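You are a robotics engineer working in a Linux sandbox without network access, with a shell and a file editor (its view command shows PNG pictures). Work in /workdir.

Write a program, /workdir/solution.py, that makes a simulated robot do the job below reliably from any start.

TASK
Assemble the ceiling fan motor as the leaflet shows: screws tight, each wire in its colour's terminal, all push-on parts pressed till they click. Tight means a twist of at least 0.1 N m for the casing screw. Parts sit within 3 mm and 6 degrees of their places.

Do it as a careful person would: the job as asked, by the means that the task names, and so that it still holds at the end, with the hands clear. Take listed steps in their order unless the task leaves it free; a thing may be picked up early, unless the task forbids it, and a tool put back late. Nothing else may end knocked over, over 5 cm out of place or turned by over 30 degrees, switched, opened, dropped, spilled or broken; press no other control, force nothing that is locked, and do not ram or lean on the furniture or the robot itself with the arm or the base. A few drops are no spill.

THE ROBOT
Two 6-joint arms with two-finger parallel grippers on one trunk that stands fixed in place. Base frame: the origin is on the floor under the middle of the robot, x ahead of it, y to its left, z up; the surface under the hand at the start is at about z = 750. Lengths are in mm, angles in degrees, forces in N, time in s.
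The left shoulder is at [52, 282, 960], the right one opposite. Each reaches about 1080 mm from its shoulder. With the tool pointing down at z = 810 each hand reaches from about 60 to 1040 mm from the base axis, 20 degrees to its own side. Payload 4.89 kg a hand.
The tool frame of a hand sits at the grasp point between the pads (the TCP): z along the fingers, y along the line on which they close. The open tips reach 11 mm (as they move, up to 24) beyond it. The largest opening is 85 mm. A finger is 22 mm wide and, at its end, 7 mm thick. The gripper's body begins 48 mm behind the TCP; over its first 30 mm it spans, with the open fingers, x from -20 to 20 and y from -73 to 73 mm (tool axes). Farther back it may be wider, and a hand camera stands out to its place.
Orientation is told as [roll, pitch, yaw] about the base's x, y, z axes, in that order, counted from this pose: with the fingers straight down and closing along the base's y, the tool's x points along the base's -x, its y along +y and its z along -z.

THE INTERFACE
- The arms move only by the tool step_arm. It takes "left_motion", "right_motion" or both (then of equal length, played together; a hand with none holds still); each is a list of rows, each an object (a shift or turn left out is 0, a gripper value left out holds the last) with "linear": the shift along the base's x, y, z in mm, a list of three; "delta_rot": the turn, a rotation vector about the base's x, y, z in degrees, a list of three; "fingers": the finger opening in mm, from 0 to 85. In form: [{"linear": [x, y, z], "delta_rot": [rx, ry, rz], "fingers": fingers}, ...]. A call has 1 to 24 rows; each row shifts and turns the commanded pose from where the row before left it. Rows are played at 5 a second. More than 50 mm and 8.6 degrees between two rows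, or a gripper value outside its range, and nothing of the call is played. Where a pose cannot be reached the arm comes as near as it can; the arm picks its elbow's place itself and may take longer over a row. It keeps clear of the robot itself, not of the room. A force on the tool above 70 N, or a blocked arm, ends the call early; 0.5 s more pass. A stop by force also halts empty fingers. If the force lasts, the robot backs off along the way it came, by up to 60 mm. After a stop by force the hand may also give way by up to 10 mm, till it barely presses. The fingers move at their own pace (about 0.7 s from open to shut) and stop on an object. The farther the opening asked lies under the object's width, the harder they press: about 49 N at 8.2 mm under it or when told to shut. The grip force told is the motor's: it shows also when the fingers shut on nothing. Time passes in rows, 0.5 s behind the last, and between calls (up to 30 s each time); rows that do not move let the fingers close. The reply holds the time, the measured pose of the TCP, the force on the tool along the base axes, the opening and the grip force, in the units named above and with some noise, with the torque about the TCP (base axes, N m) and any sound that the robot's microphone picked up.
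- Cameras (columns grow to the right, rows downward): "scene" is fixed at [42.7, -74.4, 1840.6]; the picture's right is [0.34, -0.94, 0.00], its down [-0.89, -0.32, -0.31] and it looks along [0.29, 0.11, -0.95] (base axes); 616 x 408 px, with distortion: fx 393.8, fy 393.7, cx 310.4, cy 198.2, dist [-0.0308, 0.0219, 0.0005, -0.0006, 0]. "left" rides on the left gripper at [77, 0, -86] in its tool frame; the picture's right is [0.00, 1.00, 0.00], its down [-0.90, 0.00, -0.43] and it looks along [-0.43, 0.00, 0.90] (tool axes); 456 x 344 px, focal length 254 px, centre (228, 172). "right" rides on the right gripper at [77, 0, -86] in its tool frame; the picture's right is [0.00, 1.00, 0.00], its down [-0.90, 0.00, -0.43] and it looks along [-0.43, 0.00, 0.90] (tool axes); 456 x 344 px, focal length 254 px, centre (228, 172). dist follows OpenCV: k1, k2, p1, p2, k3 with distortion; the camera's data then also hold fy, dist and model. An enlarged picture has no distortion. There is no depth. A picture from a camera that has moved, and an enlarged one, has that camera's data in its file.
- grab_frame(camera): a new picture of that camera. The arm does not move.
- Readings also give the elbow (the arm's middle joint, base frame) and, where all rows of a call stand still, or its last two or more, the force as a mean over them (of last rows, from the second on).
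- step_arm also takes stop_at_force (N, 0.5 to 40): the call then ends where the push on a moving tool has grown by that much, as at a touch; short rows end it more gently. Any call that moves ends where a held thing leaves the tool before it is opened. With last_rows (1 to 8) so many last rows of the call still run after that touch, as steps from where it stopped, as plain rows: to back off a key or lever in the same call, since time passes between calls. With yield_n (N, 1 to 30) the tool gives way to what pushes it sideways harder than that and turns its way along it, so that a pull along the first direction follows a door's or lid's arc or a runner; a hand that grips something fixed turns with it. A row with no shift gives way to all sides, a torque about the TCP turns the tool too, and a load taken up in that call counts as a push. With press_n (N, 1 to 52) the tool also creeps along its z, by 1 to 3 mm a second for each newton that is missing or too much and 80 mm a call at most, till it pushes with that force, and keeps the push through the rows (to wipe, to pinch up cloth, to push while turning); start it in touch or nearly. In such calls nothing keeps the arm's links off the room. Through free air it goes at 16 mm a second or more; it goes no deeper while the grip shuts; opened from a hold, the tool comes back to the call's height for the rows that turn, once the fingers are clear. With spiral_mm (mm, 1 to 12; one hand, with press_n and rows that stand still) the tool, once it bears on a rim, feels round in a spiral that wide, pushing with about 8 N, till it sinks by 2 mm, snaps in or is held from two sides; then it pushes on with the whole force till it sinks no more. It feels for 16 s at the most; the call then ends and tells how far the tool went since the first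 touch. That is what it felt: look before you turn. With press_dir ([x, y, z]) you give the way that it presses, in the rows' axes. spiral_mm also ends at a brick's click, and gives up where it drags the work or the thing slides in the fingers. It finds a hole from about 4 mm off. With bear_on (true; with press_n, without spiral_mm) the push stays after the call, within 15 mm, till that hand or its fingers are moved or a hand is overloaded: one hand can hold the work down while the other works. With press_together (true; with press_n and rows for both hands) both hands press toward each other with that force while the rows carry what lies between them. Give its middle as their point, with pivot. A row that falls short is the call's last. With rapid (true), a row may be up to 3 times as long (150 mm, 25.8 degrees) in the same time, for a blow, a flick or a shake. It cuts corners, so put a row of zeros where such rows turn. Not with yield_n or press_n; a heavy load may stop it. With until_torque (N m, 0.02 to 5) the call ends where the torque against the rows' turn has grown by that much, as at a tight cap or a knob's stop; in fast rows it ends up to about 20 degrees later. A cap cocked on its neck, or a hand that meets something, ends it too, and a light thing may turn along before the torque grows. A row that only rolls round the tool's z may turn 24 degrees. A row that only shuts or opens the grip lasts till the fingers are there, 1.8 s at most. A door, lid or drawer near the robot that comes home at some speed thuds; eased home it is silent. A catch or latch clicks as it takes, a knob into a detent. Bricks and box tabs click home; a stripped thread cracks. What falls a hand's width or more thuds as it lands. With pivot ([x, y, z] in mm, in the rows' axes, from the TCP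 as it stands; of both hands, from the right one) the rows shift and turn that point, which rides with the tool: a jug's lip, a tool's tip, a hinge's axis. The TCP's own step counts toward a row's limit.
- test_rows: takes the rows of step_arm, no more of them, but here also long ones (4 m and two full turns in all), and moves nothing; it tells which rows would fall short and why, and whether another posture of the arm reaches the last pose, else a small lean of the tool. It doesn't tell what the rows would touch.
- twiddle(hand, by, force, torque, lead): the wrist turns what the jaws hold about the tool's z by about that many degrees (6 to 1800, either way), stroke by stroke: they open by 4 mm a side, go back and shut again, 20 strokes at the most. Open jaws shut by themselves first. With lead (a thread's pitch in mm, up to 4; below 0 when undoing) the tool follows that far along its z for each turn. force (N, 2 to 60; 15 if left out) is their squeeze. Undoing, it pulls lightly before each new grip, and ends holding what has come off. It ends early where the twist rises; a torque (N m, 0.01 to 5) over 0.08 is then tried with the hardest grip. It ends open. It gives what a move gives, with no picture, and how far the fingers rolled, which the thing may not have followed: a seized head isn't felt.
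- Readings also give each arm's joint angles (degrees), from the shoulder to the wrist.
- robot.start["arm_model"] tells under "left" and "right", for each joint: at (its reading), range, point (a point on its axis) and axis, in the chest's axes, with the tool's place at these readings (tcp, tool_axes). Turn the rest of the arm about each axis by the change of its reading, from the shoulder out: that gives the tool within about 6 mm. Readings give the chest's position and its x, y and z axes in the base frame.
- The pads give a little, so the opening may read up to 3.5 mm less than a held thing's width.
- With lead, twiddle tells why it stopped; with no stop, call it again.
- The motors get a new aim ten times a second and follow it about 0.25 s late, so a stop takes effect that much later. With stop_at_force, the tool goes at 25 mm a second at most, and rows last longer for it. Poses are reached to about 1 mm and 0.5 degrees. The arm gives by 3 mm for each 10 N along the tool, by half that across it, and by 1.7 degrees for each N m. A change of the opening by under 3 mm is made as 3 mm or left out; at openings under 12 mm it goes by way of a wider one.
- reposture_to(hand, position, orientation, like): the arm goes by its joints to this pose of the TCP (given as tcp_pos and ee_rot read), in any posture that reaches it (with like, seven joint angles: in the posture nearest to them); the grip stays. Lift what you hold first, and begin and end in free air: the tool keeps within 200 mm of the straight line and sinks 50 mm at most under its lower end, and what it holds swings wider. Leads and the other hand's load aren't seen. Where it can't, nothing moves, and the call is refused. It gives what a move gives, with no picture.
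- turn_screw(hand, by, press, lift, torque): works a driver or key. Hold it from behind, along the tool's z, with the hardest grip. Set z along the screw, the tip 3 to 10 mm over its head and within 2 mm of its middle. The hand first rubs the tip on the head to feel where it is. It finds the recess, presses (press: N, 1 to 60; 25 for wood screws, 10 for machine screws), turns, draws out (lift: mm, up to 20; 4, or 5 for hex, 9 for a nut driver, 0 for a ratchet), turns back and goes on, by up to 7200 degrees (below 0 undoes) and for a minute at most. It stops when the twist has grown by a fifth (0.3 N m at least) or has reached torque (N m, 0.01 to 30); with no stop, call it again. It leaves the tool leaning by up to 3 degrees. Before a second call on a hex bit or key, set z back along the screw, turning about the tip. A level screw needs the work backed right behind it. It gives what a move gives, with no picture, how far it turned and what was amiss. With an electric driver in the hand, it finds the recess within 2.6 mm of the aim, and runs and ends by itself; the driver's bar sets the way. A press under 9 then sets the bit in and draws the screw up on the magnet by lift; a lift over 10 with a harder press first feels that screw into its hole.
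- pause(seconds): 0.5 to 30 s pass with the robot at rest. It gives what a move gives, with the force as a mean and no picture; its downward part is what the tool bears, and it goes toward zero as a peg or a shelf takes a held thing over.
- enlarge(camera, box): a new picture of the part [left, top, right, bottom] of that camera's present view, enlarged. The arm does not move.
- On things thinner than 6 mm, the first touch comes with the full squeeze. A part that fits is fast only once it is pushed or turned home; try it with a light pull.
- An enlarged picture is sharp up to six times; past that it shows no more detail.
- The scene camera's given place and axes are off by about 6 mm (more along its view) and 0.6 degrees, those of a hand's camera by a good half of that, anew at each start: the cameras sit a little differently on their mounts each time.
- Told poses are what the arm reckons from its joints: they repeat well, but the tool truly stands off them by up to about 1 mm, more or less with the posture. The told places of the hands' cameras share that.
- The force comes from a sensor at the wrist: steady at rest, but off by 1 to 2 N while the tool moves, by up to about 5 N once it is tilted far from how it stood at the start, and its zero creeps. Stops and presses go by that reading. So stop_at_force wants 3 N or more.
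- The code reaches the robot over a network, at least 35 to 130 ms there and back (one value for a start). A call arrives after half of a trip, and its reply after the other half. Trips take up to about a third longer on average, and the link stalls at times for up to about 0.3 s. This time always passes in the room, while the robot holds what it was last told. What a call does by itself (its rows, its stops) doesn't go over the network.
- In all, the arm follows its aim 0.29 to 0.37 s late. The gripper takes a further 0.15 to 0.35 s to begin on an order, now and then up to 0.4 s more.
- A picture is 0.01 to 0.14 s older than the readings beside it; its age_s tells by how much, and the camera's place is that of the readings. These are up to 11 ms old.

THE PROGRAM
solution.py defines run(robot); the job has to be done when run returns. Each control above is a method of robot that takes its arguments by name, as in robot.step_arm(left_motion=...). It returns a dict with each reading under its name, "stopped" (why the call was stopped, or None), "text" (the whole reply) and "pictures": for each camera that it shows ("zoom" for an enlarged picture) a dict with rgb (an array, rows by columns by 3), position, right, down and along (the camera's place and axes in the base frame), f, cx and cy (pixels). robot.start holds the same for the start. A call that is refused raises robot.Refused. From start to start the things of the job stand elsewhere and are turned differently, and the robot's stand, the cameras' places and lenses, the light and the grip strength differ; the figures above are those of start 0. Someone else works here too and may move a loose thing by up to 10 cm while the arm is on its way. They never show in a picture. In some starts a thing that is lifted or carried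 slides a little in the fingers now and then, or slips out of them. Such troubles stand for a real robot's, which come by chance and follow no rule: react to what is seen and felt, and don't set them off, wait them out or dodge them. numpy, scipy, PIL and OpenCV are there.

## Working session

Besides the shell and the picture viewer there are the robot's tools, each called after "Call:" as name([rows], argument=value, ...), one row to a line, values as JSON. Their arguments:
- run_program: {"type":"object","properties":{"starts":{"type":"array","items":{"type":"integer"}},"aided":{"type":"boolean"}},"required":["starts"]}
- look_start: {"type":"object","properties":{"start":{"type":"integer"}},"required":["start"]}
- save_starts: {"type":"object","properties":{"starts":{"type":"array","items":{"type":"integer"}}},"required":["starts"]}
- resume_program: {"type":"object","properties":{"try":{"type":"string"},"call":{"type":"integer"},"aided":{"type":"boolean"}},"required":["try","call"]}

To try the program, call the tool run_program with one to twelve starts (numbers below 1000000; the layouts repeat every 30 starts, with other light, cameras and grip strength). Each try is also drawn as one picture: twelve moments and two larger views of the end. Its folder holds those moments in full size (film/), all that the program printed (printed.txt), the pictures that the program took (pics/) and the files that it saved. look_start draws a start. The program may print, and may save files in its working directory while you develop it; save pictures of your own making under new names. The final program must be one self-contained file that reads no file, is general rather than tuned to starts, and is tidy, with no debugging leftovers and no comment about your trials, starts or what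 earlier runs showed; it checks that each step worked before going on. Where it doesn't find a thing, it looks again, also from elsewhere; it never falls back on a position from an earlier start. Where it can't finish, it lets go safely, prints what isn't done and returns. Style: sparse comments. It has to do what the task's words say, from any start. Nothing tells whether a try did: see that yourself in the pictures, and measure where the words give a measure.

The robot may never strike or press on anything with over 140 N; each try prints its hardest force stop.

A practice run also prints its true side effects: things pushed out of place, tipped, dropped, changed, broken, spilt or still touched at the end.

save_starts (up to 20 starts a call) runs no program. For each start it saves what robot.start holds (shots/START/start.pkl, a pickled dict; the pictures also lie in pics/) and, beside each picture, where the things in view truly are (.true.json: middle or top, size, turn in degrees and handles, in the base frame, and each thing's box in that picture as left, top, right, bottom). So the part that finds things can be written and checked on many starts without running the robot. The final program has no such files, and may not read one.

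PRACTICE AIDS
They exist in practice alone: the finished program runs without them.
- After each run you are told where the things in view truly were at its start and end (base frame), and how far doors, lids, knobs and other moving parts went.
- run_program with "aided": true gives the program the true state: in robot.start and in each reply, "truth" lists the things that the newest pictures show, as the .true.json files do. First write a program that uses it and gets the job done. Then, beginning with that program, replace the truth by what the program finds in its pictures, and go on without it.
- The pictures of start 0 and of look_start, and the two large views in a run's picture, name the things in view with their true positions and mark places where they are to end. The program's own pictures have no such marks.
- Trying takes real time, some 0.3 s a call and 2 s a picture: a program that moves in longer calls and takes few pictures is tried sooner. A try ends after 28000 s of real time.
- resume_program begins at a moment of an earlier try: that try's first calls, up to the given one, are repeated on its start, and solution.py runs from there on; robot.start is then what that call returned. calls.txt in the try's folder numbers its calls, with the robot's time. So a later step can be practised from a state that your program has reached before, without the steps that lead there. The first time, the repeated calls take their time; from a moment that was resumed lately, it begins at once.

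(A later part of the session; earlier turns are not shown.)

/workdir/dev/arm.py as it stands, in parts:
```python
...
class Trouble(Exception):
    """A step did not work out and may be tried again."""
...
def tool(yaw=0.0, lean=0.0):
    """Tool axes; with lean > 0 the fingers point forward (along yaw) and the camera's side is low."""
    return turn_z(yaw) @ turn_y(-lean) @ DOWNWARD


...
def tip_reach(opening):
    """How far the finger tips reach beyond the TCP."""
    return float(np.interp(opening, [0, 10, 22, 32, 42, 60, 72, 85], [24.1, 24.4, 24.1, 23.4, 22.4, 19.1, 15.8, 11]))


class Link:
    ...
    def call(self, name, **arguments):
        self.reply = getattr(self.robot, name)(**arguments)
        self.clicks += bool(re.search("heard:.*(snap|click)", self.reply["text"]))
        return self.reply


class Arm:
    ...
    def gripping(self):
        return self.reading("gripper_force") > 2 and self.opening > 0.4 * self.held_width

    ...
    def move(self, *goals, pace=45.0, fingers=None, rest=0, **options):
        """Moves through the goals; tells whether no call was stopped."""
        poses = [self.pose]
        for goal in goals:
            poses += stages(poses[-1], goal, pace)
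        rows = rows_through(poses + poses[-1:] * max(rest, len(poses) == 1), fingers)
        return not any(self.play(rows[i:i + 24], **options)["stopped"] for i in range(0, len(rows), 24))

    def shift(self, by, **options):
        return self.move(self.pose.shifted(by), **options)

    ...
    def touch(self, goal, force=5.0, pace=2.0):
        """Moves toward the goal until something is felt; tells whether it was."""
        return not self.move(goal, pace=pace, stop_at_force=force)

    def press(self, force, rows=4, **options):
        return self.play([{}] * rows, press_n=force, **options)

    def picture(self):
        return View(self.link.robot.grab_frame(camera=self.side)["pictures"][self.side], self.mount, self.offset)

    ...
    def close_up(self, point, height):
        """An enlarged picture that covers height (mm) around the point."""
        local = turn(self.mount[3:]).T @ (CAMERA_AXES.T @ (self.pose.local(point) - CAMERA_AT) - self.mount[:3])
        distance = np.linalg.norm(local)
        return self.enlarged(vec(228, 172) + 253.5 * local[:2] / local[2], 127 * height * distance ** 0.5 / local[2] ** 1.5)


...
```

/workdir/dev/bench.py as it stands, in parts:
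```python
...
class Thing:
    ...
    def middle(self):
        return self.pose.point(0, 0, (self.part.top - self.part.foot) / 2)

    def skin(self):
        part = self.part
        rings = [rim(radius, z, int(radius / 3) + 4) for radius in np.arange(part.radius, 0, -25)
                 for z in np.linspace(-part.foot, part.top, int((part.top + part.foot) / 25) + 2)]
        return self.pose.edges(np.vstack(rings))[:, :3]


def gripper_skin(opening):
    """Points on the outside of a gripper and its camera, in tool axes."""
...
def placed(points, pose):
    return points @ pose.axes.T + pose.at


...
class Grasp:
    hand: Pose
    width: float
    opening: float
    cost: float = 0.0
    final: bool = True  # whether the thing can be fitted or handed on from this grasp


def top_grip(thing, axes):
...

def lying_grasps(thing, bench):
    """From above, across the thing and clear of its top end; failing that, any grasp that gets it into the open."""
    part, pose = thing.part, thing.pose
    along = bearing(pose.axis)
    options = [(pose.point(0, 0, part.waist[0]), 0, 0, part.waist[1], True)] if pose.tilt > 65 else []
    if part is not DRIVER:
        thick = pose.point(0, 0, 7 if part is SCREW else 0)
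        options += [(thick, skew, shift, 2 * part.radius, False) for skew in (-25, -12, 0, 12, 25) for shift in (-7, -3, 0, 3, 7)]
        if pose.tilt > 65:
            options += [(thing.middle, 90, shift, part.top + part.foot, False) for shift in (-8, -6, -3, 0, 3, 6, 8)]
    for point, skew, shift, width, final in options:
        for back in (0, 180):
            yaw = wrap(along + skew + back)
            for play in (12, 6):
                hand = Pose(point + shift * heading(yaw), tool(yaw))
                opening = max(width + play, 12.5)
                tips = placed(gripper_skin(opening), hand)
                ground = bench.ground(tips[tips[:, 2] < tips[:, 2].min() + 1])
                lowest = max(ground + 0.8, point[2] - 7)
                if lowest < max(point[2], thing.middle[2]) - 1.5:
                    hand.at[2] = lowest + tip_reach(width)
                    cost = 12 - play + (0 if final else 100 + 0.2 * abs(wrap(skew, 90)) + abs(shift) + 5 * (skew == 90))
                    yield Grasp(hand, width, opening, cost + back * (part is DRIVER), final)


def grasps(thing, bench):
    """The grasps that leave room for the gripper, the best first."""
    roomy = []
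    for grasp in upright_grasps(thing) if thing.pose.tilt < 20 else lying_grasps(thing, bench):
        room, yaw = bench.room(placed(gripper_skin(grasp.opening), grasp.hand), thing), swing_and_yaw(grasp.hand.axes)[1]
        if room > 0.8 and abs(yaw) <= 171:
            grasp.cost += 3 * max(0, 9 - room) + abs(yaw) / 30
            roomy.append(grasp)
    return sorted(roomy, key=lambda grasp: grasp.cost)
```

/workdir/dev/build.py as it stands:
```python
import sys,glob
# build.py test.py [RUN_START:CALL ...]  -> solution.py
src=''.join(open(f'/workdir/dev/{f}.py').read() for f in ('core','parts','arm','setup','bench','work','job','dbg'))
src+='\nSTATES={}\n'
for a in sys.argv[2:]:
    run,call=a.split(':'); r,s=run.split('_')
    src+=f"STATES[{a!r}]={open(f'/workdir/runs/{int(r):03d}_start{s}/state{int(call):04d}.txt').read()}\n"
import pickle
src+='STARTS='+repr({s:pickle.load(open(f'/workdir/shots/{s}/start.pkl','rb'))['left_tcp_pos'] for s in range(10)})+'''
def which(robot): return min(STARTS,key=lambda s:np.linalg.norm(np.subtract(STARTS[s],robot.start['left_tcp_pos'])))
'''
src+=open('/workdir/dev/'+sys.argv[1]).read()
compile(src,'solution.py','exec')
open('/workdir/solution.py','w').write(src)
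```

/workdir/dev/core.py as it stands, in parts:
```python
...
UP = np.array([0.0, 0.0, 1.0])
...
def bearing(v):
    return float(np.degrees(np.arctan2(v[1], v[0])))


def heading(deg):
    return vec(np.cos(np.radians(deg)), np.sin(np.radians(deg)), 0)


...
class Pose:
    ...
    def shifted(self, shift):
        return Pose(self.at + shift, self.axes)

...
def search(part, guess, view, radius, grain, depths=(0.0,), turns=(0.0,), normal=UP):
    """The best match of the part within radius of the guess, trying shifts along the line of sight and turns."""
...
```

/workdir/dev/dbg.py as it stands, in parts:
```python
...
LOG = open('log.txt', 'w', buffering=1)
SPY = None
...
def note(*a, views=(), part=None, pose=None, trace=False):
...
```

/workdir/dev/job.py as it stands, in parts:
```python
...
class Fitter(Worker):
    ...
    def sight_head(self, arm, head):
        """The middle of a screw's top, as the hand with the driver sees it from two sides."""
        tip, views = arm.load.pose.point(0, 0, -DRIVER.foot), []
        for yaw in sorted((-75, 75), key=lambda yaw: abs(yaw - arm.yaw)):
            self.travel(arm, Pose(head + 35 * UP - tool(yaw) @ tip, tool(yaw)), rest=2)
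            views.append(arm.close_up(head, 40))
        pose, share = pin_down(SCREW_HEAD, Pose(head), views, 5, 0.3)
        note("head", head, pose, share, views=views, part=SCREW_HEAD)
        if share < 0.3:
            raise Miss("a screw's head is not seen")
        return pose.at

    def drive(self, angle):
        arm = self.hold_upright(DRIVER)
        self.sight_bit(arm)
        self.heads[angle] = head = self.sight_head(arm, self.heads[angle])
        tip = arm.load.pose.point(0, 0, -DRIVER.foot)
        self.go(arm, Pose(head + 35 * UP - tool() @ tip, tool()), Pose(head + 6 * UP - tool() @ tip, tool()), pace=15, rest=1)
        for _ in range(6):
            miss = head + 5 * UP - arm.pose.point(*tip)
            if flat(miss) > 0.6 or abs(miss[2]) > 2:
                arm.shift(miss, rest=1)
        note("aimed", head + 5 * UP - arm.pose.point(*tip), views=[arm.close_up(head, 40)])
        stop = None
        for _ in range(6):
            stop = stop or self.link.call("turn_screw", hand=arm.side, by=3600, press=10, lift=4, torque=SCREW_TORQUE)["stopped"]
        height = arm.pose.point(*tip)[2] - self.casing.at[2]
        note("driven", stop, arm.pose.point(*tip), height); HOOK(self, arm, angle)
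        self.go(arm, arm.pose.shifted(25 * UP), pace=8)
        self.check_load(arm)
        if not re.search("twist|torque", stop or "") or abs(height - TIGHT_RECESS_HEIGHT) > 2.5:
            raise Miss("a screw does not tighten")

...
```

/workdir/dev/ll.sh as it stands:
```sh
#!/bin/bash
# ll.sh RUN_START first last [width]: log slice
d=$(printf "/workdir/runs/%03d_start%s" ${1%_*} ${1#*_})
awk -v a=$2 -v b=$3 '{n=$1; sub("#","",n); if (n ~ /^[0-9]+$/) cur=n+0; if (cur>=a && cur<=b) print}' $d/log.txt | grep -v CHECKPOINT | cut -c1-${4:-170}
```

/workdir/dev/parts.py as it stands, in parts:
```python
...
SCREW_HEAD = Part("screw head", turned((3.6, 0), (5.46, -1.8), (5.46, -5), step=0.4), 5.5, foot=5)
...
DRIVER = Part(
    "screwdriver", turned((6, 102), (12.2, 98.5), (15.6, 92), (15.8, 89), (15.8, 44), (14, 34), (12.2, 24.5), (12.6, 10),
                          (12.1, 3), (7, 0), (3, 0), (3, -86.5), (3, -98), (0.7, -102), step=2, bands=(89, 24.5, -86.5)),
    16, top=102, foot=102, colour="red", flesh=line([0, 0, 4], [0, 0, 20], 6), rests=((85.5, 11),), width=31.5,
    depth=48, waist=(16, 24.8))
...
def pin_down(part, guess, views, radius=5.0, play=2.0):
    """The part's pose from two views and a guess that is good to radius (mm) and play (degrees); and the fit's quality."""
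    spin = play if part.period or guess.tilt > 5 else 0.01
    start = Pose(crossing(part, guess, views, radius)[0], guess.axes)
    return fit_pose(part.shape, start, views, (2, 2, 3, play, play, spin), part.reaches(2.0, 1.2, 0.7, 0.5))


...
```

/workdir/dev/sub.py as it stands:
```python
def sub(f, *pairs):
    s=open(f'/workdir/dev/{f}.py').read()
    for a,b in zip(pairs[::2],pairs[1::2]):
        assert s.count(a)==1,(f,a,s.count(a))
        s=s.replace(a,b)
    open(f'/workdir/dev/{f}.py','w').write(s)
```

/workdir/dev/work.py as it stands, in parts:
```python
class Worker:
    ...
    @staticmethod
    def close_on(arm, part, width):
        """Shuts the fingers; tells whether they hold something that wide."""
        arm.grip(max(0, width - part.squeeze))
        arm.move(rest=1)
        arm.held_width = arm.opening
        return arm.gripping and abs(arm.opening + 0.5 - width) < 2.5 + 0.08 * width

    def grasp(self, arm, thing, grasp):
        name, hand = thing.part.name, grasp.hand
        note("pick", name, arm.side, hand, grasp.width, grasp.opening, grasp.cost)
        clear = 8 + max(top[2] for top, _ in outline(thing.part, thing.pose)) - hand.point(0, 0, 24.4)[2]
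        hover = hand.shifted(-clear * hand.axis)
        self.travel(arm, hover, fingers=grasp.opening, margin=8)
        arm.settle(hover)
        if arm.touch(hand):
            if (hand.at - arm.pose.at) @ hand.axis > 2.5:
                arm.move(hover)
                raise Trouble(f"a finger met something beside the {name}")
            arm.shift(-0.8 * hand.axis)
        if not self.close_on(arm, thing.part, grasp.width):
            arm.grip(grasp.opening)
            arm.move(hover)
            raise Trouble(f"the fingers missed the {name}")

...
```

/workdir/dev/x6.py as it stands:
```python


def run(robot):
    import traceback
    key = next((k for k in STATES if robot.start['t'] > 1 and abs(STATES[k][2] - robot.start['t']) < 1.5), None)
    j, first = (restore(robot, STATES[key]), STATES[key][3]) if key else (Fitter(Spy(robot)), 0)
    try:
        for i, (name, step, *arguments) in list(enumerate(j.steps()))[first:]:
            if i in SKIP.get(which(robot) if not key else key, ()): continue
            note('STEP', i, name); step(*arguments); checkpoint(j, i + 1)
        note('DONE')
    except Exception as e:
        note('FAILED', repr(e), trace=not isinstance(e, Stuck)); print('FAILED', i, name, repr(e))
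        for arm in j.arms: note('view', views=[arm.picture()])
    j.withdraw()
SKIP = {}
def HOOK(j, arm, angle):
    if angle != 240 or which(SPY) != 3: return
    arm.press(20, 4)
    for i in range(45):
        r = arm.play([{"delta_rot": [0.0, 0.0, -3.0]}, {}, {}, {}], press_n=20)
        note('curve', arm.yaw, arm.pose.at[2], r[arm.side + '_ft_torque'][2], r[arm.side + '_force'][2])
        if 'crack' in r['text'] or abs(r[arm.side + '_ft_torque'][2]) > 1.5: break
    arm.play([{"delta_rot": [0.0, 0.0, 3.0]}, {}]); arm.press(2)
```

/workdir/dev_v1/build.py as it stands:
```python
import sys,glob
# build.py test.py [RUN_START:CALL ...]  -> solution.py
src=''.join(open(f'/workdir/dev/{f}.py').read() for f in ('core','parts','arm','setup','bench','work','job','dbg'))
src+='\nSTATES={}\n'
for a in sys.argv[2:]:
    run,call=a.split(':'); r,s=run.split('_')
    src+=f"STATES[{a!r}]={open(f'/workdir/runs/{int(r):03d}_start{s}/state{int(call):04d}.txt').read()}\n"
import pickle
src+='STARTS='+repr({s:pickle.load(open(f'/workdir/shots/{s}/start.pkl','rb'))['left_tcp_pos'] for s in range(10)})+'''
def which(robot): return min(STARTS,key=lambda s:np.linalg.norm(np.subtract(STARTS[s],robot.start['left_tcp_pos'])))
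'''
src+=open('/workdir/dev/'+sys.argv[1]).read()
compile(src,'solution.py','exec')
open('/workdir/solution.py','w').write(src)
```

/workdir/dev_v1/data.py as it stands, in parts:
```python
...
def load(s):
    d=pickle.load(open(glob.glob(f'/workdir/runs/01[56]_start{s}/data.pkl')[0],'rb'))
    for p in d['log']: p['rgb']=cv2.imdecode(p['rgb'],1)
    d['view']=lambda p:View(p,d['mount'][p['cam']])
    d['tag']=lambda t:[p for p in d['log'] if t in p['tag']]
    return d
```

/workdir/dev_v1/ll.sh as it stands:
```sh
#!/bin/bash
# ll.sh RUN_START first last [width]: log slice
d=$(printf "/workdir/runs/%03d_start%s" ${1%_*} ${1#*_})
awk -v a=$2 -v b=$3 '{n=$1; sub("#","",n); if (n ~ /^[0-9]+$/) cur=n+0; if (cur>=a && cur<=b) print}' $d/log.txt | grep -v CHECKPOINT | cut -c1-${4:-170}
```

```bash
cd /workdir && grep -l crack runs/026_start*/log.txt; for s in 6 7 30 9; do echo $s $(ls runs/026_start$s/state* | sed 's/.*state0*//; s/.txt//'); done; awk '/STEP 7/{f=1} f' runs/026_start6/log.txt | grep -E "inspect|test|TROUBLE" | cut -c1-190 | head -12; echo; awk '/STEP 8/{f=1} f' runs/026_start7/log.txt | grep -E "inspect|test|TROUBLE" | cut -c1-190 | head -9; echo; dev/ll.sh 26_3 378 387 150 | grep -v truth; dev/ll.sh 26_5 334 343 150 | grep -v truth; dev/ll.sh 26_5 418 427 150 | grep -E "^#|R1|L1"
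```

```text
6 54 88 118 149 230 271 303
7 54 99 132 165 212 253 286 331
30 54 102 133 166 201 242 288 332 393 436 480 500
9 54 86 119 150 211 252 285 347 409 469 517 538 561 584 612 641 647 688 718 749 781 816 822
#315 t486 inspect screw left <201.2,168.4,753.1 t80.7 b111 y111.2> 0.69
#315 t486 TROUBLE Trouble('there is no way to grip the screw')
#327 t504 inspect screw left <201.1,168.5,753.7 t80.4 b111 y112.3> 0.71
#327 t504 TROUBLE Trouble('there is no way to grip the screw')
#339 t523 inspect screw left <201.4,168.4,753.1 t80.9 b111 y116.2> 0.74
#339 t523 TROUBLE Trouble('there is no way to grip the screw')
#351 t542 inspect screw left <201.0,168.5,753.7 t79.3 b112 y113.1> 0.71
#351 t542 TROUBLE Trouble('there is no way to grip the screw')
#363 t561 inspect screw left <201.2,168.5,753.8 t80.7 b111 y111.1> 0.71
#363 t561 TROUBLE Trouble('there is no way to grip the screw')
#375 t580 inspect screw left <201.1,168.4,753.5 t80.9 b111 y112.4> 0.73
#375 t580 TROUBLE Trouble('there is no way to grip the screw')

#343 t510 inspect screw right <250.6,342.3,754.7 t80.1 b121 y120.2> 0.73
#343 t510 TROUBLE Trouble('there is no way to grip the screw')
#357 t530 inspect screw right <250.6,342.4,754.7 t80.1 b121 y117.4> 0.76
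#357 t530 TROUBLE Trouble('there is no way to grip the screw')
#371 t549 inspect screw right <250.7,342.3,754.1 t80.6 b120 y120.0> 0.76
#371 t549 TROUBLE Trouble('there is no way to grip the screw')
#385 t569 inspect screw right <250.7,342.3,753.9 t80.5 b121 y120.3> 0.73
#385 t569 TROUBLE Trouble('there is no way to grip the screw')
#399 t589 inspect screw right <250.9,342.1,753.6 t81.3 b120 y124.9> 0.66

#378 t598 inspect screw left <602.8,161.1,764.7 t85.1 b-90 y-89.3> 0.73
#379 t598 pick screw left <602.8,170.6,786.8 t180.0 b0 y90.3> 5.70 17.70 2.99
  380 L13  f=18 p[602.6,169.9,804.0] r[0.0,0.0,-90.0] F[0.1,0.5,0.0] op17.6 g0 
  381 L2  p[603.1,171.0,802.7] r[0.0,0.0,-89.9] F[-0.2,0.4,-0.3] op17.6 g0 
  382 L2  p[602.5,170.4,802.8] r[0.0,0.0,-89.4] F[0.5,0.2,0.5] op17.6 g0 
  383 L8 stop_at_force=5.0 p[602.7,170.2,787.1] r[0.0,0.0,-89.9] F[0.2,0.5,0.4] op17.6 g0 
  384 L1  f=0 p[602.8,170.7,792.2] r[0.2,-0.2,-89.9] F[0.2,1.1,1.7] op0.0 g38 stopped in row 1 (left hand): the held thing left the tool; the commande
  385 L1  p[602.8,170.7,792.3] r[0.2,-0.2,-89.9] F[0.3,0.9,0.6] op0.0 g39 
  386 L1  f=18 p[602.8,170.7,792.7] r[0.2,-0.2,-89.9] F[0.3,0.7,1.7] op17.9 g0 
  387 L1  p[603.0,170.8,802.7] r[0.2,-0.2,-89.9] F[0.5,0.5,-0.8] op17.9 g0 
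#387 t614 TROUBLE Trouble('the fingers missed the screw')
  335 L6  f=85 p[369.0,255.6,845.9] r[0.2,0.0,0.0] F[-0.4,0.3,0.4] op85.0 g0 
#336 t556 inspect screw left <360.4,248.5,765.7 t74.6 b53 y54.6> 0.72
#337 t556 pick screw left <354.8,241.2,788.3 t180.0 b0 y-127.4> 5.70 17.70 1.75
  338 L8  f=18 p[354.5,241.4,805.6] r[0.0,-0.2,52.6] F[0.3,-0.3,0.7] op17.5 g0 
  339 L9 stop_at_force=5.0 p[355.2,241.3,789.1] r[-0.3,0.3,52.6] F[0.1,0.4,0.6] op17.5 g0 
  340 L1  f=0 p[354.1,241.2,791.3] r[-0.1,0.2,52.7] F[-0.8,0.1,2.1] op0.0 g41 stopped in row 1 (left hand): the held thing left the tool; the commande
  341 L1  p[354.2,241.3,791.2] r[-0.2,0.2,52.7] F[-0.2,0.3,0.4] op0.0 g41 
  342 L1  f=18 p[354.2,241.2,791.3] r[-0.2,0.2,52.7] F[-0.1,0.5,0.5] op17.8 g0 
  343 L1  p[355.1,241.0,805.3] r[-0.2,0.2,52.7] F[-0.7,0.5,-0.2] op17.8 g0 
#343 t569 TROUBLE Trouble('the fingers missed the screw')
#418 t693 inspect screw left <573.7,204.4,766.3 t82.0 b-79 y-81.8> 0.76
#419 t693 pick screw left <571.9,213.7,788.3 t180.0 b0 y101.0> 5.70 17.70 2.63
  420 L11  f=18 p[572.2,212.5,805.0] r[-0.1,0.0,-79.0] F[-0.3,0.2,0.4] op17.8 g0 
  424 L1  f=0 p[572.3,213.6,792.8] r[0.1,-0.1,-79.0] F[-0.7,2.1,8.5] op0.0 g41 
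  425 L1  p[572.3,213.6,792.8] r[0.1,-0.1,-79.0] F[-0.8,1.9,8.5] op0.0 g41 
  426 L1  f=18 p[572.1,213.6,793.0] r[0.1,-0.1,-79.0] F[-0.3,0.6,0.6] op17.8 g0 
  427 L1  p[570.9,213.8,801.3] r[0.1,-0.1,-79.0] F[0.0,-0.1,0.5] op17.8 g0 
#427 t710 TROUBLE Trouble('the fingers missed the screw')
```

```bash
cd /workdir && python3 -c "
import pickle;s=pickle.load(open('shots/0/start.pkl','rb'));m=s['arm_model']['left'];print([j['range'] for j in m['joints']] if 'joints' in m else str(m)[:600])"
cat > /tmp/e.py <<'E'
exec(open('/workdir/dev/sub.py').read())
s=open('/workdir/dev/bench.py').read()
a=s.index('def lying_grasps'); b=s.index('def grasps(')
s=s[:a]+'''def lying_grasps(thing, bench):
    """From above, across the thing and clear of its top end; failing that, any grasp that gets it into the open."""
    part, pose = thing.part, thing.pose
    along = bearing(pose.axis)
    options = [(pose.point(0, 0, part.waist[0]), along, part.waist[1], 0)] if pose.tilt > 65 else []
    for yaw in [*(along + np.arange(0, 180, 15)), bench.board.yaw, bench.board.yaw + 90] if part is not DRIVER else ():
        width, skew = np.ptp(thing.skin() @ heading(yaw + 90)), np.radians(yaw - along)
        awkward = 100 + 8 * abs(np.sin(skew)) + 6 * abs(np.sin(2 * skew))
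        if width < 72:
            options += [(thing.middle + shift * heading(yaw), yaw, width, awkward + abs(shift)) for shift in range(-8, 9, 2)]
    for point, forward, width, awkward in options:
        for back, play in ((0, 12), (0, 6), (180, 12), (180, 6)):
            hand, opening = Pose(point, tool(forward + back)), max(width + play, 12.5)
            tips = placed(gripper_skin(opening), hand)
            ground = bench.ground(tips[tips[:, 2] < tips[:, 2].min() + 1])
            lowest = max(ground + 0.8, point[2] - 7)
            if lowest < max(point[2], thing.middle[2]) - 1.5:
                hand.at[2] = lowest + tip_reach(width)
                cost = awkward + 12 - play + back * (part is DRIVER)
                yield Grasp(hand, width, opening, cost, final=not awkward, grounded=lowest < ground + 1)


'''+s[b:]
s=s.replace('''can be fitted or handed on from this grasp
''','''can be fitted or handed on from this grasp
    grounded: bool = False  # whether the finger tips go down to what the thing lies on
''')
open('/workdir/dev/bench.py','w').write(s)
sub('work','''    def close_on(arm, part, width):
        """Shuts the fingers; tells whether they hold something that wide."""''','''    def close_on(arm, part, width, exact=True):
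        """Shuts the fingers; tells whether they hold something (that wide, if it is to be exact)."""''',
'return arm.gripping and abs(arm.opening + 0.5 - width) < 2.5 + 0.08 * width','return arm.gripping and (not exact or abs(arm.opening + 0.5 - width) < 2.5 + 0.08 * width)',
'''        if arm.touch(hand):
            if (hand.at - arm.pose.at) @ hand.axis > 2.5:
                arm.move(hover)
                raise Trouble(f"a finger met something beside the {name}")
            arm.shift(-0.8 * hand.axis)
        if not self.close_on(arm, thing.part, grasp.width):''','''        if arm.touch(hand.shifted(4 * grasp.grounded * hand.axis), force=4):
            if (hand.at - arm.pose.at) @ hand.axis > 2.5:
                arm.move(hover)
                raise Trouble(f"a finger met something beside the {name}")
            if not grasp.grounded:
                arm.shift(-0.8 * hand.axis)
        if not self.close_on(arm, thing.part, grasp.width, exact=grasp.final):''')
sub('arm','self.opening > 0.4 * self.held_width','self.opening > max(1.0, 0.4 * self.held_width)')
sub('job','pose, share = pin_down(SCREW_HEAD, Pose(head), views, 5, 0.3)','pose, share = pin_down(SCREW_HEAD, Pose(head), views, 14, 0.3)',
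'views.append(arm.close_up(head, 40))\n        pose','views.append(arm.close_up(head, 50))\n        pose',
'''        stop = None
        for _ in range(6):
            stop = stop''','''        stop = HOOK2(self, arm, tip)
        for _ in range(6):
            stop = stop''')
E
python3 /tmp/e.py; python3 - <<'E'
s=open('/workdir/dev/x6.py').read()
s=s[:s.index('SKIP = {')]+'''SKIP = {'26_30:480': range(12, 30), '26_6:303': range(10, 30), '26_7:331': range(10, 30)}
def HOOK2(j, arm, tip):
    turned = 0
    while turned < 1900:
        r = j.link.call("turn_screw", hand=arm.side, by=1950 - turned, press=10, lift=4, torque=0.22)
        turned += float(re.search(r"turned: ([-\\d.]+)", r["text"])[1])
    LOG.flush()
    over = 0
    for stroke in range(3):
        at = arm.pose.point(*tip)
        if arm.yaw < 0:
            arm.shift(7 * UP, pace=3)
            arm.move(Pose(at + 7 * UP - tool(160) @ tip, tool(160)), rest=1)
            r = j.link.call("turn_screw", hand=arm.side, by=10, press=10, lift=4, torque=0.22)
        arm.press(10, 4)
        while arm.yaw > -165 and over < 14:
            n = 1 if over else 3
            r = arm.play([{"delta_rot": [0.0, 0.0, -3.0]}] * n + [{}, {}], press_n=10, pivot=(arm.pose.axes @ tip).tolist())
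            T = r[arm.side + '_ft_torque'][2]
            note('curve', arm.yaw, arm.pose.point(*tip), T, np.array(r[arm.side + '_force']))
            over += bool(over) or abs(T) > 0.07
            if over in (4, 8, 12): arm.picture(); LOG.write(str([(t['name'][:5], t['centre'], t['yaw']) for t in SPY.truth if 'screw' in t['name'] or 'upper' in t['name']]) + '\\n')
            if abs(T) > 0.9: over = 99
        if over >= 14: break
    arm.play([{"delta_rot": [0.0, 0.0, 2.0]}, {}]); arm.press(2)
    return "twist"
'''
open('/workdir/dev/x6.py','w').write(s)
E
python3 dev/build.py x6.py 26_30:480 26_6:303 26_7:331
```

```text
{'at': [3.34, 11.41, 0.01, 98.44, 109.87, 89.98, 3.34], 'range': [[-170.0, 170.0], [-95.0, 112.0], [0.0, 0.0], [2.0, 164.0], [-66.0, 273.0], [-170.0, 170.0], [-175.0, 175.0]], 'point': [[60.0, 420.0, 0.0], [51.9, 282.2, 0.0], [51.9, 282.2, 0.0], [143.5, 408.1, 416.6], [511.6, 386.6, 283.5], [504.2, 259.8, 283.5], [604.1, 253.9, 183.5]], 'axis': [[0.0, 0.0, -1.0], [0.0583, 0.9983, 0.0], [0.0, 0.0, 0.0], [0.0583, 0.9983, 0.0], [-0.0583, -0.9983, 0.0], [0.9983, -0.0583, 0.0004], [-0.0003, 0.0003, 1.0]], 'slides': [False, False, False, False, False, False, False], 'tcp': [604.1, 253.9, 41.5], 'too
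```

Call:
resume_program(try="026_start30", call=480, aided=true)

```text
start 30: the program ran to its end; ended at 1168 s after 55 calls; force stops 0; side effects: none; picture: runs/027_start30/film.png
truly, at the start (base frame, mm): fan rotor middle [524.0, -105.0, 773.0], turned -90.0 degrees; wound stator middle [339.0, -105.0, 828.0], turned -177.0 degrees; brass spacer middle [264.0, 418.0, 770.0], turned 114.0 degrees; upper fan casing middle [512.0, 459.0, 784.0], turned 163.0 degrees; stop collar middle [314.0, 260.0, 775.0], turned -90.0 degrees; red-sealed bearing middle [314.0, 455.0, 775.0], turned -90.0 degrees; blue-sealed bearing middle [314.0, 385.0, 775.0], turned -90.0 degrees; casing screw middle [249.0, -75.0, 754.0], turned -107.0 degrees; nylon terminal holder middle [280.0, 50.0, 771.0], turned -142.0 degrees; running capacitor middle [295.0, -254.0, 775.0], turned -116.0 degrees; red wire tail middle [474.0, -220.0, 798.0], turned -90.0 degrees; rubber shaft cap middle [601.0, -279.0, 770.0], turned 44.0 degrees; fan leaflet middle [788.0, 123.0, 883.0], turned -80.0 degrees; red screwdriver middle [429.0, -295.0, 777.0], turned 180.0 degrees; lower fan casing middle [464.0, 110.0, 777.0], turned -90.0 degrees; fan job board middle [444.0, 110.0, 763.0], turned -90.0 degrees
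truly, at the end (base frame, mm): wound stator middle [421.0, 113.0, 837.0], turned 168.0 degrees; upper fan casing middle [419.0, 113.0, 820.0], turned 136.0 degrees; stop collar middle [314.0, 260.0, 775.0], turned -90.0 degrees; blue-sealed bearing middle [421.0, 113.0, 840.0], turned -104.0 degrees; nylon terminal holder middle [280.0, 50.0, 771.0], turned -142.0 degrees; running capacitor middle [295.0, -254.0, 775.0], turned -115.0 degrees; red wire tail middle [474.0, -220.0, 798.0], turned -90.0 degrees; black wire tail middle [429.0, -220.0, 798.0], turned -90.0 degrees; rubber shaft cap middle [601.0, -279.0, 770.0], turned 44.0 degrees
```

Call:
resume_program(try="026_start6", call=303, aided=true)

```text
start 6: the program ran to its end; ended at 773 s after 167 calls; force stops 1, the hardest at 114 N; side effects: none; picture: runs/028_start6/film.png
truly, at the start (base frame, mm): fan rotor middle [474.0, -255.0, 773.0], turned -90.0 degrees; wound stator middle [304.0, -245.0, 828.0], turned -70.0 degrees; brass spacer middle [212.0, -27.0, 770.0], turned -35.0 degrees; upper fan casing middle [446.0, 292.0, 784.0], turned 164.0 degrees; stop collar middle [264.0, 110.0, 775.0], turned -90.0 degrees; red-sealed bearing middle [264.0, 305.0, 775.0], turned -90.0 degrees; blue-sealed bearing middle [264.0, 235.0, 775.0], turned -90.0 degrees; casing screw middle [230.0, 78.0, 766.0], turned 117.0 degrees; casing screw middle [287.0, 71.0, 766.0], turned -93.0 degrees; casing screw middle [201.0, 168.0, 754.0], turned -169.0 degrees; nylon terminal holder middle [253.0, -108.0, 771.0], turned -78.0 degrees; running capacitor middle [220.0, -362.0, 775.0], turned 20.0 degrees; red wire tail middle [424.0, -370.0, 798.0], turned -90.0 degrees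; blue wire tail middle [334.0, -370.0, 798.0], turned -90.0 degrees; black wire tail middle [379.0, -370.0, 798.0], turned -90.0 degrees; rubber shaft cap middle [546.0, -375.0, 770.0], turned 33.0 degrees
truly, at the end (base frame, mm): wound stator middle [414.0, -40.0, 829.0], turned -70.0 degrees; upper fan casing middle [414.0, -40.0, 811.0], turned 150.0 degrees; stop collar middle [264.0, 110.0, 775.0], turned -90.0 degrees; blue-sealed bearing middle [414.0, -40.0, 831.0], turned -90.0 degrees; casing screw middle [370.0, -115.0, 796.0], turned 155.0 degrees; casing screw middle [371.0, 36.0, 796.0], turned 5.0 degrees; casing screw middle [501.0, -40.0, 796.0], turned 125.0 degrees; nylon terminal holder middle [253.0, -108.0, 771.0], turned -78.0 degrees; running capacitor middle [220.0, -362.0, 775.0], turned 20.0 degrees; red wire tail middle [424.0, -370.0, 798.0], turned -90.0 degrees; blue wire tail middle [334.0, -370.0, 798.0], turned -90.0 degrees; black wire tail middle [379.0, -370.0, 798.0], turned -90.0 degrees; rubber shaft cap middle [546.0, -375.0, 770.0], turned 33.0 degrees
```

Call:
resume_program(try="026_start7", call=331, aided=true)

```text
start 7: the program ran to its end; ended at 684 s after 119 calls; force stops 0; side effects: none; picture: runs/029_start7/film.png
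truly, at the start (base frame, mm): fan rotor middle [524.0, -155.0, 773.0], turned -90.0 degrees; wound stator middle [289.0, -178.0, 824.0], turned -6.0 degrees; brass spacer middle [308.0, 449.0, 770.0], turned -19.0 degrees; upper fan casing middle [495.0, 429.0, 784.0], turned -21.0 degrees; stop collar middle [314.0, 210.0, 775.0], turned -90.0 degrees; red-sealed bearing middle [314.0, 405.0, 775.0], turned -90.0 degrees; blue-sealed bearing middle [314.0, 335.0, 775.0], turned -90.0 degrees; casing screw middle [251.0, 342.0, 754.0], turned -114.0 degrees; casing screw middle [277.0, 316.0, 766.0], turned 96.0 degrees; casing screw middle [330.0, 241.0, 766.0], turned -65.0 degrees; nylon terminal holder middle [276.0, -6.0, 771.0], turned 127.0 degrees; running capacitor middle [286.0, -318.0, 776.0], turned 120.0 degrees; red wire tail middle [474.0, -270.0, 798.0], turned -90.0 degrees; blue wire tail middle [384.0, -270.0, 798.0], turned -90.0 degrees; black wire tail middle [429.0, -270.0, 798.0], turned -90.0 degrees; rubber shaft cap middle [567.0, -323.0, 770.0], turned -33.0 degrees
truly, at the end (base frame, mm): wound stator middle [463.0, 60.0, 829.0], turned 55.0 degrees; upper fan casing middle [463.0, 59.0, 811.0], turned 31.0 degrees; stop collar middle [314.0, 210.0, 775.0], turned -90.0 degrees; blue-sealed bearing middle [463.0, 59.0, 831.0], turned -89.0 degrees; casing screw middle [419.0, 135.0, 796.0], turned -170.0 degrees; casing screw middle [420.0, -16.0, 796.0], turned -5.0 degrees; nylon terminal holder middle [276.0, -6.0, 771.0], turned 127.0 degrees; running capacitor middle [286.0, -318.0, 776.0], turned 120.0 degrees; red wire tail middle [474.0, -270.0, 798.0], turned -90.0 degrees; blue wire tail middle [384.0, -270.0, 798.0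], turned -90.0 degrees; black wire tail middle [429.0, -270.0, 798.0], turned -90.0 degrees; rubber shaft cap middle [567.0, -323.0, 770.0], turned -33.0 degrees
```

```bash
cd /workdir; grep -E "turn_screw|stopped|^\[\(" runs/027_start30/log.txt | sed -E 's/ op[0-9.]+ g[0-9]+//' | cut -c1-230; grep curve runs/027_start30/log.txt | awk '{printf "%s %s %s %s | ", $4,$5,$6,$7}' | fold -w 220; echo; tail -n 6 runs/027_start30/log.txt | cut -c1-200; echo; grep -B6 -A3 -E "force on|114" runs/028_start6/log.txt | grep -v truth | cut -c1-250 | head -24; grep -E "TROUBLE|pick|NOT HOME" runs/028_start6/log.txt runs/029_start7/log.txt | cut -c17-150
```

```text
  497 Lturn_screw by=1950 press=10 lift=4 torque=0.22 p[417.9,186.3,985.7] r[0.4,-0.7,-150.4] F[-1.4,0.5,-1.3]T[-0.08,-0.19,-0.02] turned: 471.0
  498 Lturn_screw by=1479.0 press=10 lift=4 torque=0.22 p[417.7,186.0,983.8] r[0.4,-0.7,-134.4] F[-0.2,0.6,-1.4]T[-0.09,-0.02,-0.03] turned: 815.0
  499 Lturn_screw by=664.0 press=10 lift=4 torque=0.22 p[418.7,184.7,978.3] r[0.0,-0.7,-54.2] F[-1.0,0.5,-1.5]T[-0.08,-0.12,-0.02] turned: 661.0
  503 Lturn_screw by=10 press=10 lift=4 torque=0.22 p[419.0,184.9,978.2] r[0.1,-0.7,69.1] F[-1.0,0.9,-0.7]T[-0.13,-0.14,-0.03] turned: 9.0
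60.30 [419.9,184.8,798.7] -0.02 [-1.3,0.1,9.8] | 51.30 [419.9,184.4,797.6] -0.02 [-0.2,0.5,7.9] | 42.10 [419.9,184.5,797.6] -0.01 [-1.0,0.5,10.1] | 33.20 [420.0,184.2,797.6] -0.01 [-0.6,0.5,7.1] | 24.00 [420.0,184.5,797.
4] 0.00 [-1.1,-0.1,10.0] | 15.20 [419.9,184.3,797.5] 0.00 [-1.1,0.6,9.7] | 6.10 [419.7,184.1,797.5] 0.01 [-1.9,-0.1,10.6] | -0.50 [420.7,185.0,797.6] 1.27 [-0.5,-0.6,7.8] | 
  530 R8 stop_at_force=5.0 p[447.1,-293.9,789.9] r[0.1,0.1,-0.3] F[-0.1,0.1,-0.1] op27.6 g43 TOUCH
  531 R1  p[447.1,-294.0,790.4] r[0.1,0.1,-0.3] F[-0.4,0.0,-1.8] op27.6 g43 
  532 R1  f=36 p[447.1,-294.0,790.4] r[0.1,0.1,-0.3] F[-0.4,0.1,-1.3] op36.0 g0 
  533 R6  p[446.8,-293.8,850.4] r[0.1,0.1,-0.3] F[-0.5,0.0,-1.7] op36.0 g0 
  534 L1  p[430.4,360.0,1440.1] r[-0.1,0.1,-0.1] F[-0.1,0.3,-0.1] op42.5 g0 
  535 R15  p[428.9,-359.2,1440.3] r[-0.1,0.0,0.2] F[-0.1,-0.1,-1.3] op36.0 g0 

#316 t486 pick screw left <193.3,168.3,774.7 t180.0 b0 y-179.9> 23.05 35.05 133.84
  317 L3  f=35 p[193.3,168.8,793.4] r[-0.2,-0.2,-0.2] F[0.0,0.3,0.2] op35.3 g0 
  318 L2  p[193.7,168.0,792.0] r[0.1,0.4,0.3] F[-0.1,0.7,0.3] op35.3 g0 
  319 L2  p[193.3,168.6,792.1] r[0.2,-0.1,0.3] F[1.3,0.3,0.2] op35.3 g0 
  320 L11 stop_at_force=4 p[193.2,168.2,773.0] r[-0.1,-0.1,-0.1] F[0.3,0.4,0.4] op35.3 g0 TOUCH
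  321 L1  f=0 p[192.2,168.9,774.6] r[0.2,0.4,-0.1] F[-1.3,2.6,-2.5] op21.1 g48 stops so far: 1, the hardest at 114 N stopped in row 1 (left hand): the force on the tool passed its limit at 114 N (the readings are from after the stop); the commanded p
  322 L1  p[192.9,168.2,774.2] r[-0.1,-0.1,-0.1] F[-0.5,0.1,-0.2] op21.1 g48 stops so far: 1, the hardest at 114 N
  323 L5  p[192.9,168.3,799.3] r[-0.1,-0.1,-0.1] F[0.5,0.0,-0.3] op21.1 g48 stops so far: 1, the hardest at 114 N
  324 L11  p[446.6,162.9,803.9] r[0.1,0.1,-21.4] F[0.1,0.9,0.3] op21.1 g48 stops so far: 1, the hardest at 114 N
  325 L14 stop_at_force=5.0 p[445.3,162.7,786.3] r[0.1,0.1,-21.3] F[0.0,0.5,1.2] op21.1 g48 stops so far: 1, the hardest at 114 N TOUCH
  326 L1  p[445.3,162.7,786.3] r[0.1,0.1,-21.3] F[-0.2,0.4,0.7] op21.1 g47 stops so far: 1, the hardest at 114 N
  327 L1  f=29 p[445.0,162.6,786.9] r[0.1,0.1,-21.3] F[-0.2,0.2,0.2] op29.1 g0 stops so far: 1, the hardest at 114 N
  328 L2  p[444.9,162.5,804.5] r[0.1,0.1,-21.3] F[0.2,0.3,-0.9] op29.1 g0 stops so far: 1, the hardest at 114 N
  330 L1  p[444.7,162.6,835.4] r[0.1,0.0,-21.3] F[0.1,0.3,0.0] op29.1 g0 stops so far: 1, the hardest at 114 N
  331 L7  f=85 p[521.8,159.8,854.1] r[-0.3,0.0,-0.1] F[0.0,0.6,-0.6] op85.2 g0 stops so far: 1, the hardest at 114 N
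  333 L6  f=85 p[455.8,160.0,838.2] r[0.1,0.1,-0.1] F[0.5,0.3,0.1] op85.2 g0 stops so far: 1, the hardest at 114 N
#334 t516 inspect screw left <453.2,159.3,765.0 t82.5 b87 y88.4> 0.62
#335 t516 pick screw left <452.8,149.9,787.0 t180.0 b0 y-92.8> 5.70 17.70 2.91
  336 L12  f=18 p[452.1,149.8,804.1] r[0.2,-0.2,87.3] F[0.6,0.2,-0.1] op17.7 g0 stops so far: 1, the hardest at 114 N
  337 L2  p[453.1,150.1,803.9] r[0.0,0.3,87.3] F[-0.4,-0.4,0.2] op17.7 g0 stops so far: 1, the hardest at 114 N
  338 L2  p[452.9,149.9,803.9] r[-0.2,-0.2,86.9] F[-0.1,0.0,0.3] op17.7 g0 stops so far: 1, the hardest at 114 N
  339 L11 stop_at_force=4 p[452.8,149.9,786.2] r[-0.1,-0.1,86.9] F[-0.1,-0.2,0.4] op17.7 g0 stops so far: 1, the hardest at 114 N TOUCH
  340 L1  f=0 p[452.6,149.9,786.6] r[-0.1,-0.1,86.9] F[-0.7,0.0,0.8] op4.7 g44 stops so far: 1, the hardest at 114 N
  341 L1  p[452.7,149.9,786.6] r[-0.1,-0.1,86.9] F[-0.7,-0.1,0.9] op4.7 g45 stops so far: 1, the hardest at 114 N
log.txt:#316 t486 pick screw left <193.3,168.3,774.7 t180.0 b0 y-179.9> 23.05 35.05 133.84
log.txt:#335 t516 pick screw left <452.8,149.9,787.0 t180.0 b0 y-92.8> 5.70 17.70 2.91
log.txt:#384 t613 pick screw left <294.2,66.4,787.0 t180.0 b0 y142.5> 5.70 17.70 1.25
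log.txt:#437 t708 pick screw left <234.1,86.0,787.0 t180.0 b0 y-117.8> 5.70 17.70 2.07
log.txt:#344 t510 pick screw right <242.8,342.3,775.4 t180.0 b0 y-180.0> 22.90 34.90 132.62
log.txt:#364 t543 pick screw right <507.4,-170.5,787.6 t180.0 b0 y120.6> 5.70 17.70 1.98
log.txt:#418 t621 pick screw right <284.1,321.3,787.6 t180.0 b0 y-138.8> 5.70 17.70 1.37
```

```bash
cd /workdir && dev/ll.sh 27_30 511 526 210 | grep -v truth | sed -E 's/pivot=[^ ]* //'; python3 -c "
from PIL import Image
im=Image.open('runs/027_start30/film.png'); print(im.size); im.resize((im.width*2//3,im.height*2//3)).save('m.png')"
```

```text
  511 L5 press_n=10 p[419.8,185.3,976.0] r[-0.3,-0.5,6.1] F[-1.9,-0.1,10.6] op29.4 g43 
#511 t1116 curve 6.10 [419.7,184.1,797.5] 0.01 [-1.9,-0.1,10.6]
  512 L5 press_n=10 p[419.7,186.2,976.0] r[-0.3,-0.9,-0.5] F[-0.5,-0.6,7.8] op29.1 g42 
#512 t1118 curve -0.50 [420.7,185.0,797.6] 1.27 [-0.5,-0.6,7.8]
  513 L2  p[419.9,185.8,976.0] r[-0.2,-0.8,-0.3] F[-0.1,0.5,11.0] op29.1 g43 
  514 L4 press_n=2 p[419.8,185.9,976.0] r[-0.2,-0.9,-0.3] F[0.0,0.5,0.4] op29.1 g42 
#514 t1121 driven twist [420.8,185.0,797.5] 24.98
  515 L4  p[420.3,185.7,999.6] r[0.0,-1.2,-0.2] F[1.2,-0.4,-16.6] op29.1 g42 
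#515 t1122 DONE
  516 L17  p[503.1,-127.5,960.3] r[-44.8,-0.3,-0.1] F[-0.9,0.1,-2.5] op30.7 g43 
#517 t1126 in hand screwdriver <0.8,-0.1,76.5 t179.4 b172 y71.7> <2.4,0.1,78.3 t178.7 b175 y78.9> 0.42
#517 t1126 wider <8.3,5.5,80.8 t172.7 b-142 y164.9> 0.70
#517 t1126 handover <495.1,-180.5,899.0 t40.6 b81 y86.0> <496.5,-182.0,923.3 t135.8 b89 y94.5>
  518 R15  f=39 p[495.3,-214.9,957.1] r[4.9,-43.9,82.3] F[-0.6,-1.3,-1.5] op38.8 g0 
  519 R2  p[496.5,-214.6,957.2] r[4.8,-43.9,82.2] F[-0.9,-1.2,-1.7] op38.8 g0 
  520 R2  p[495.8,-213.9,957.1] r[4.8,-43.9,82.2] F[-0.9,-1.2,-1.8] op38.8 g0 
  521 R24 stop_at_force=5.0 p[495.9,-179.7,923.7] r[4.9,-43.9,82.2] F[-0.7,-1.0,-1.6] op38.8 g0 
  522 R1  f=0 p[495.9,-179.7,923.8] r[4.9,-43.8,82.2] F[-0.9,-1.0,-1.6] op27.6 g43 
  523 R1  p[495.9,-179.7,923.8] r[4.9,-43.8,82.1] F[-0.7,-1.2,-1.3] op27.6 g43 
  524 L1  f=43 p[503.1,-127.7,960.4] r[-44.7,-0.3,-0.1] F[-1.1,0.6,-1.6] op42.5 g0 
  525 L5  p[503.8,-74.6,1013.8] r[-44.8,-0.3,-0.1] F[-1.1,0.7,-1.9] op42.5 g0 
  526 L16  p[429.4,359.6,1440.2] r[-0.3,-0.1,-0.1] F[-1.1,-0.3,-1.1] op42.5 g0 
(1280, 1000)
```

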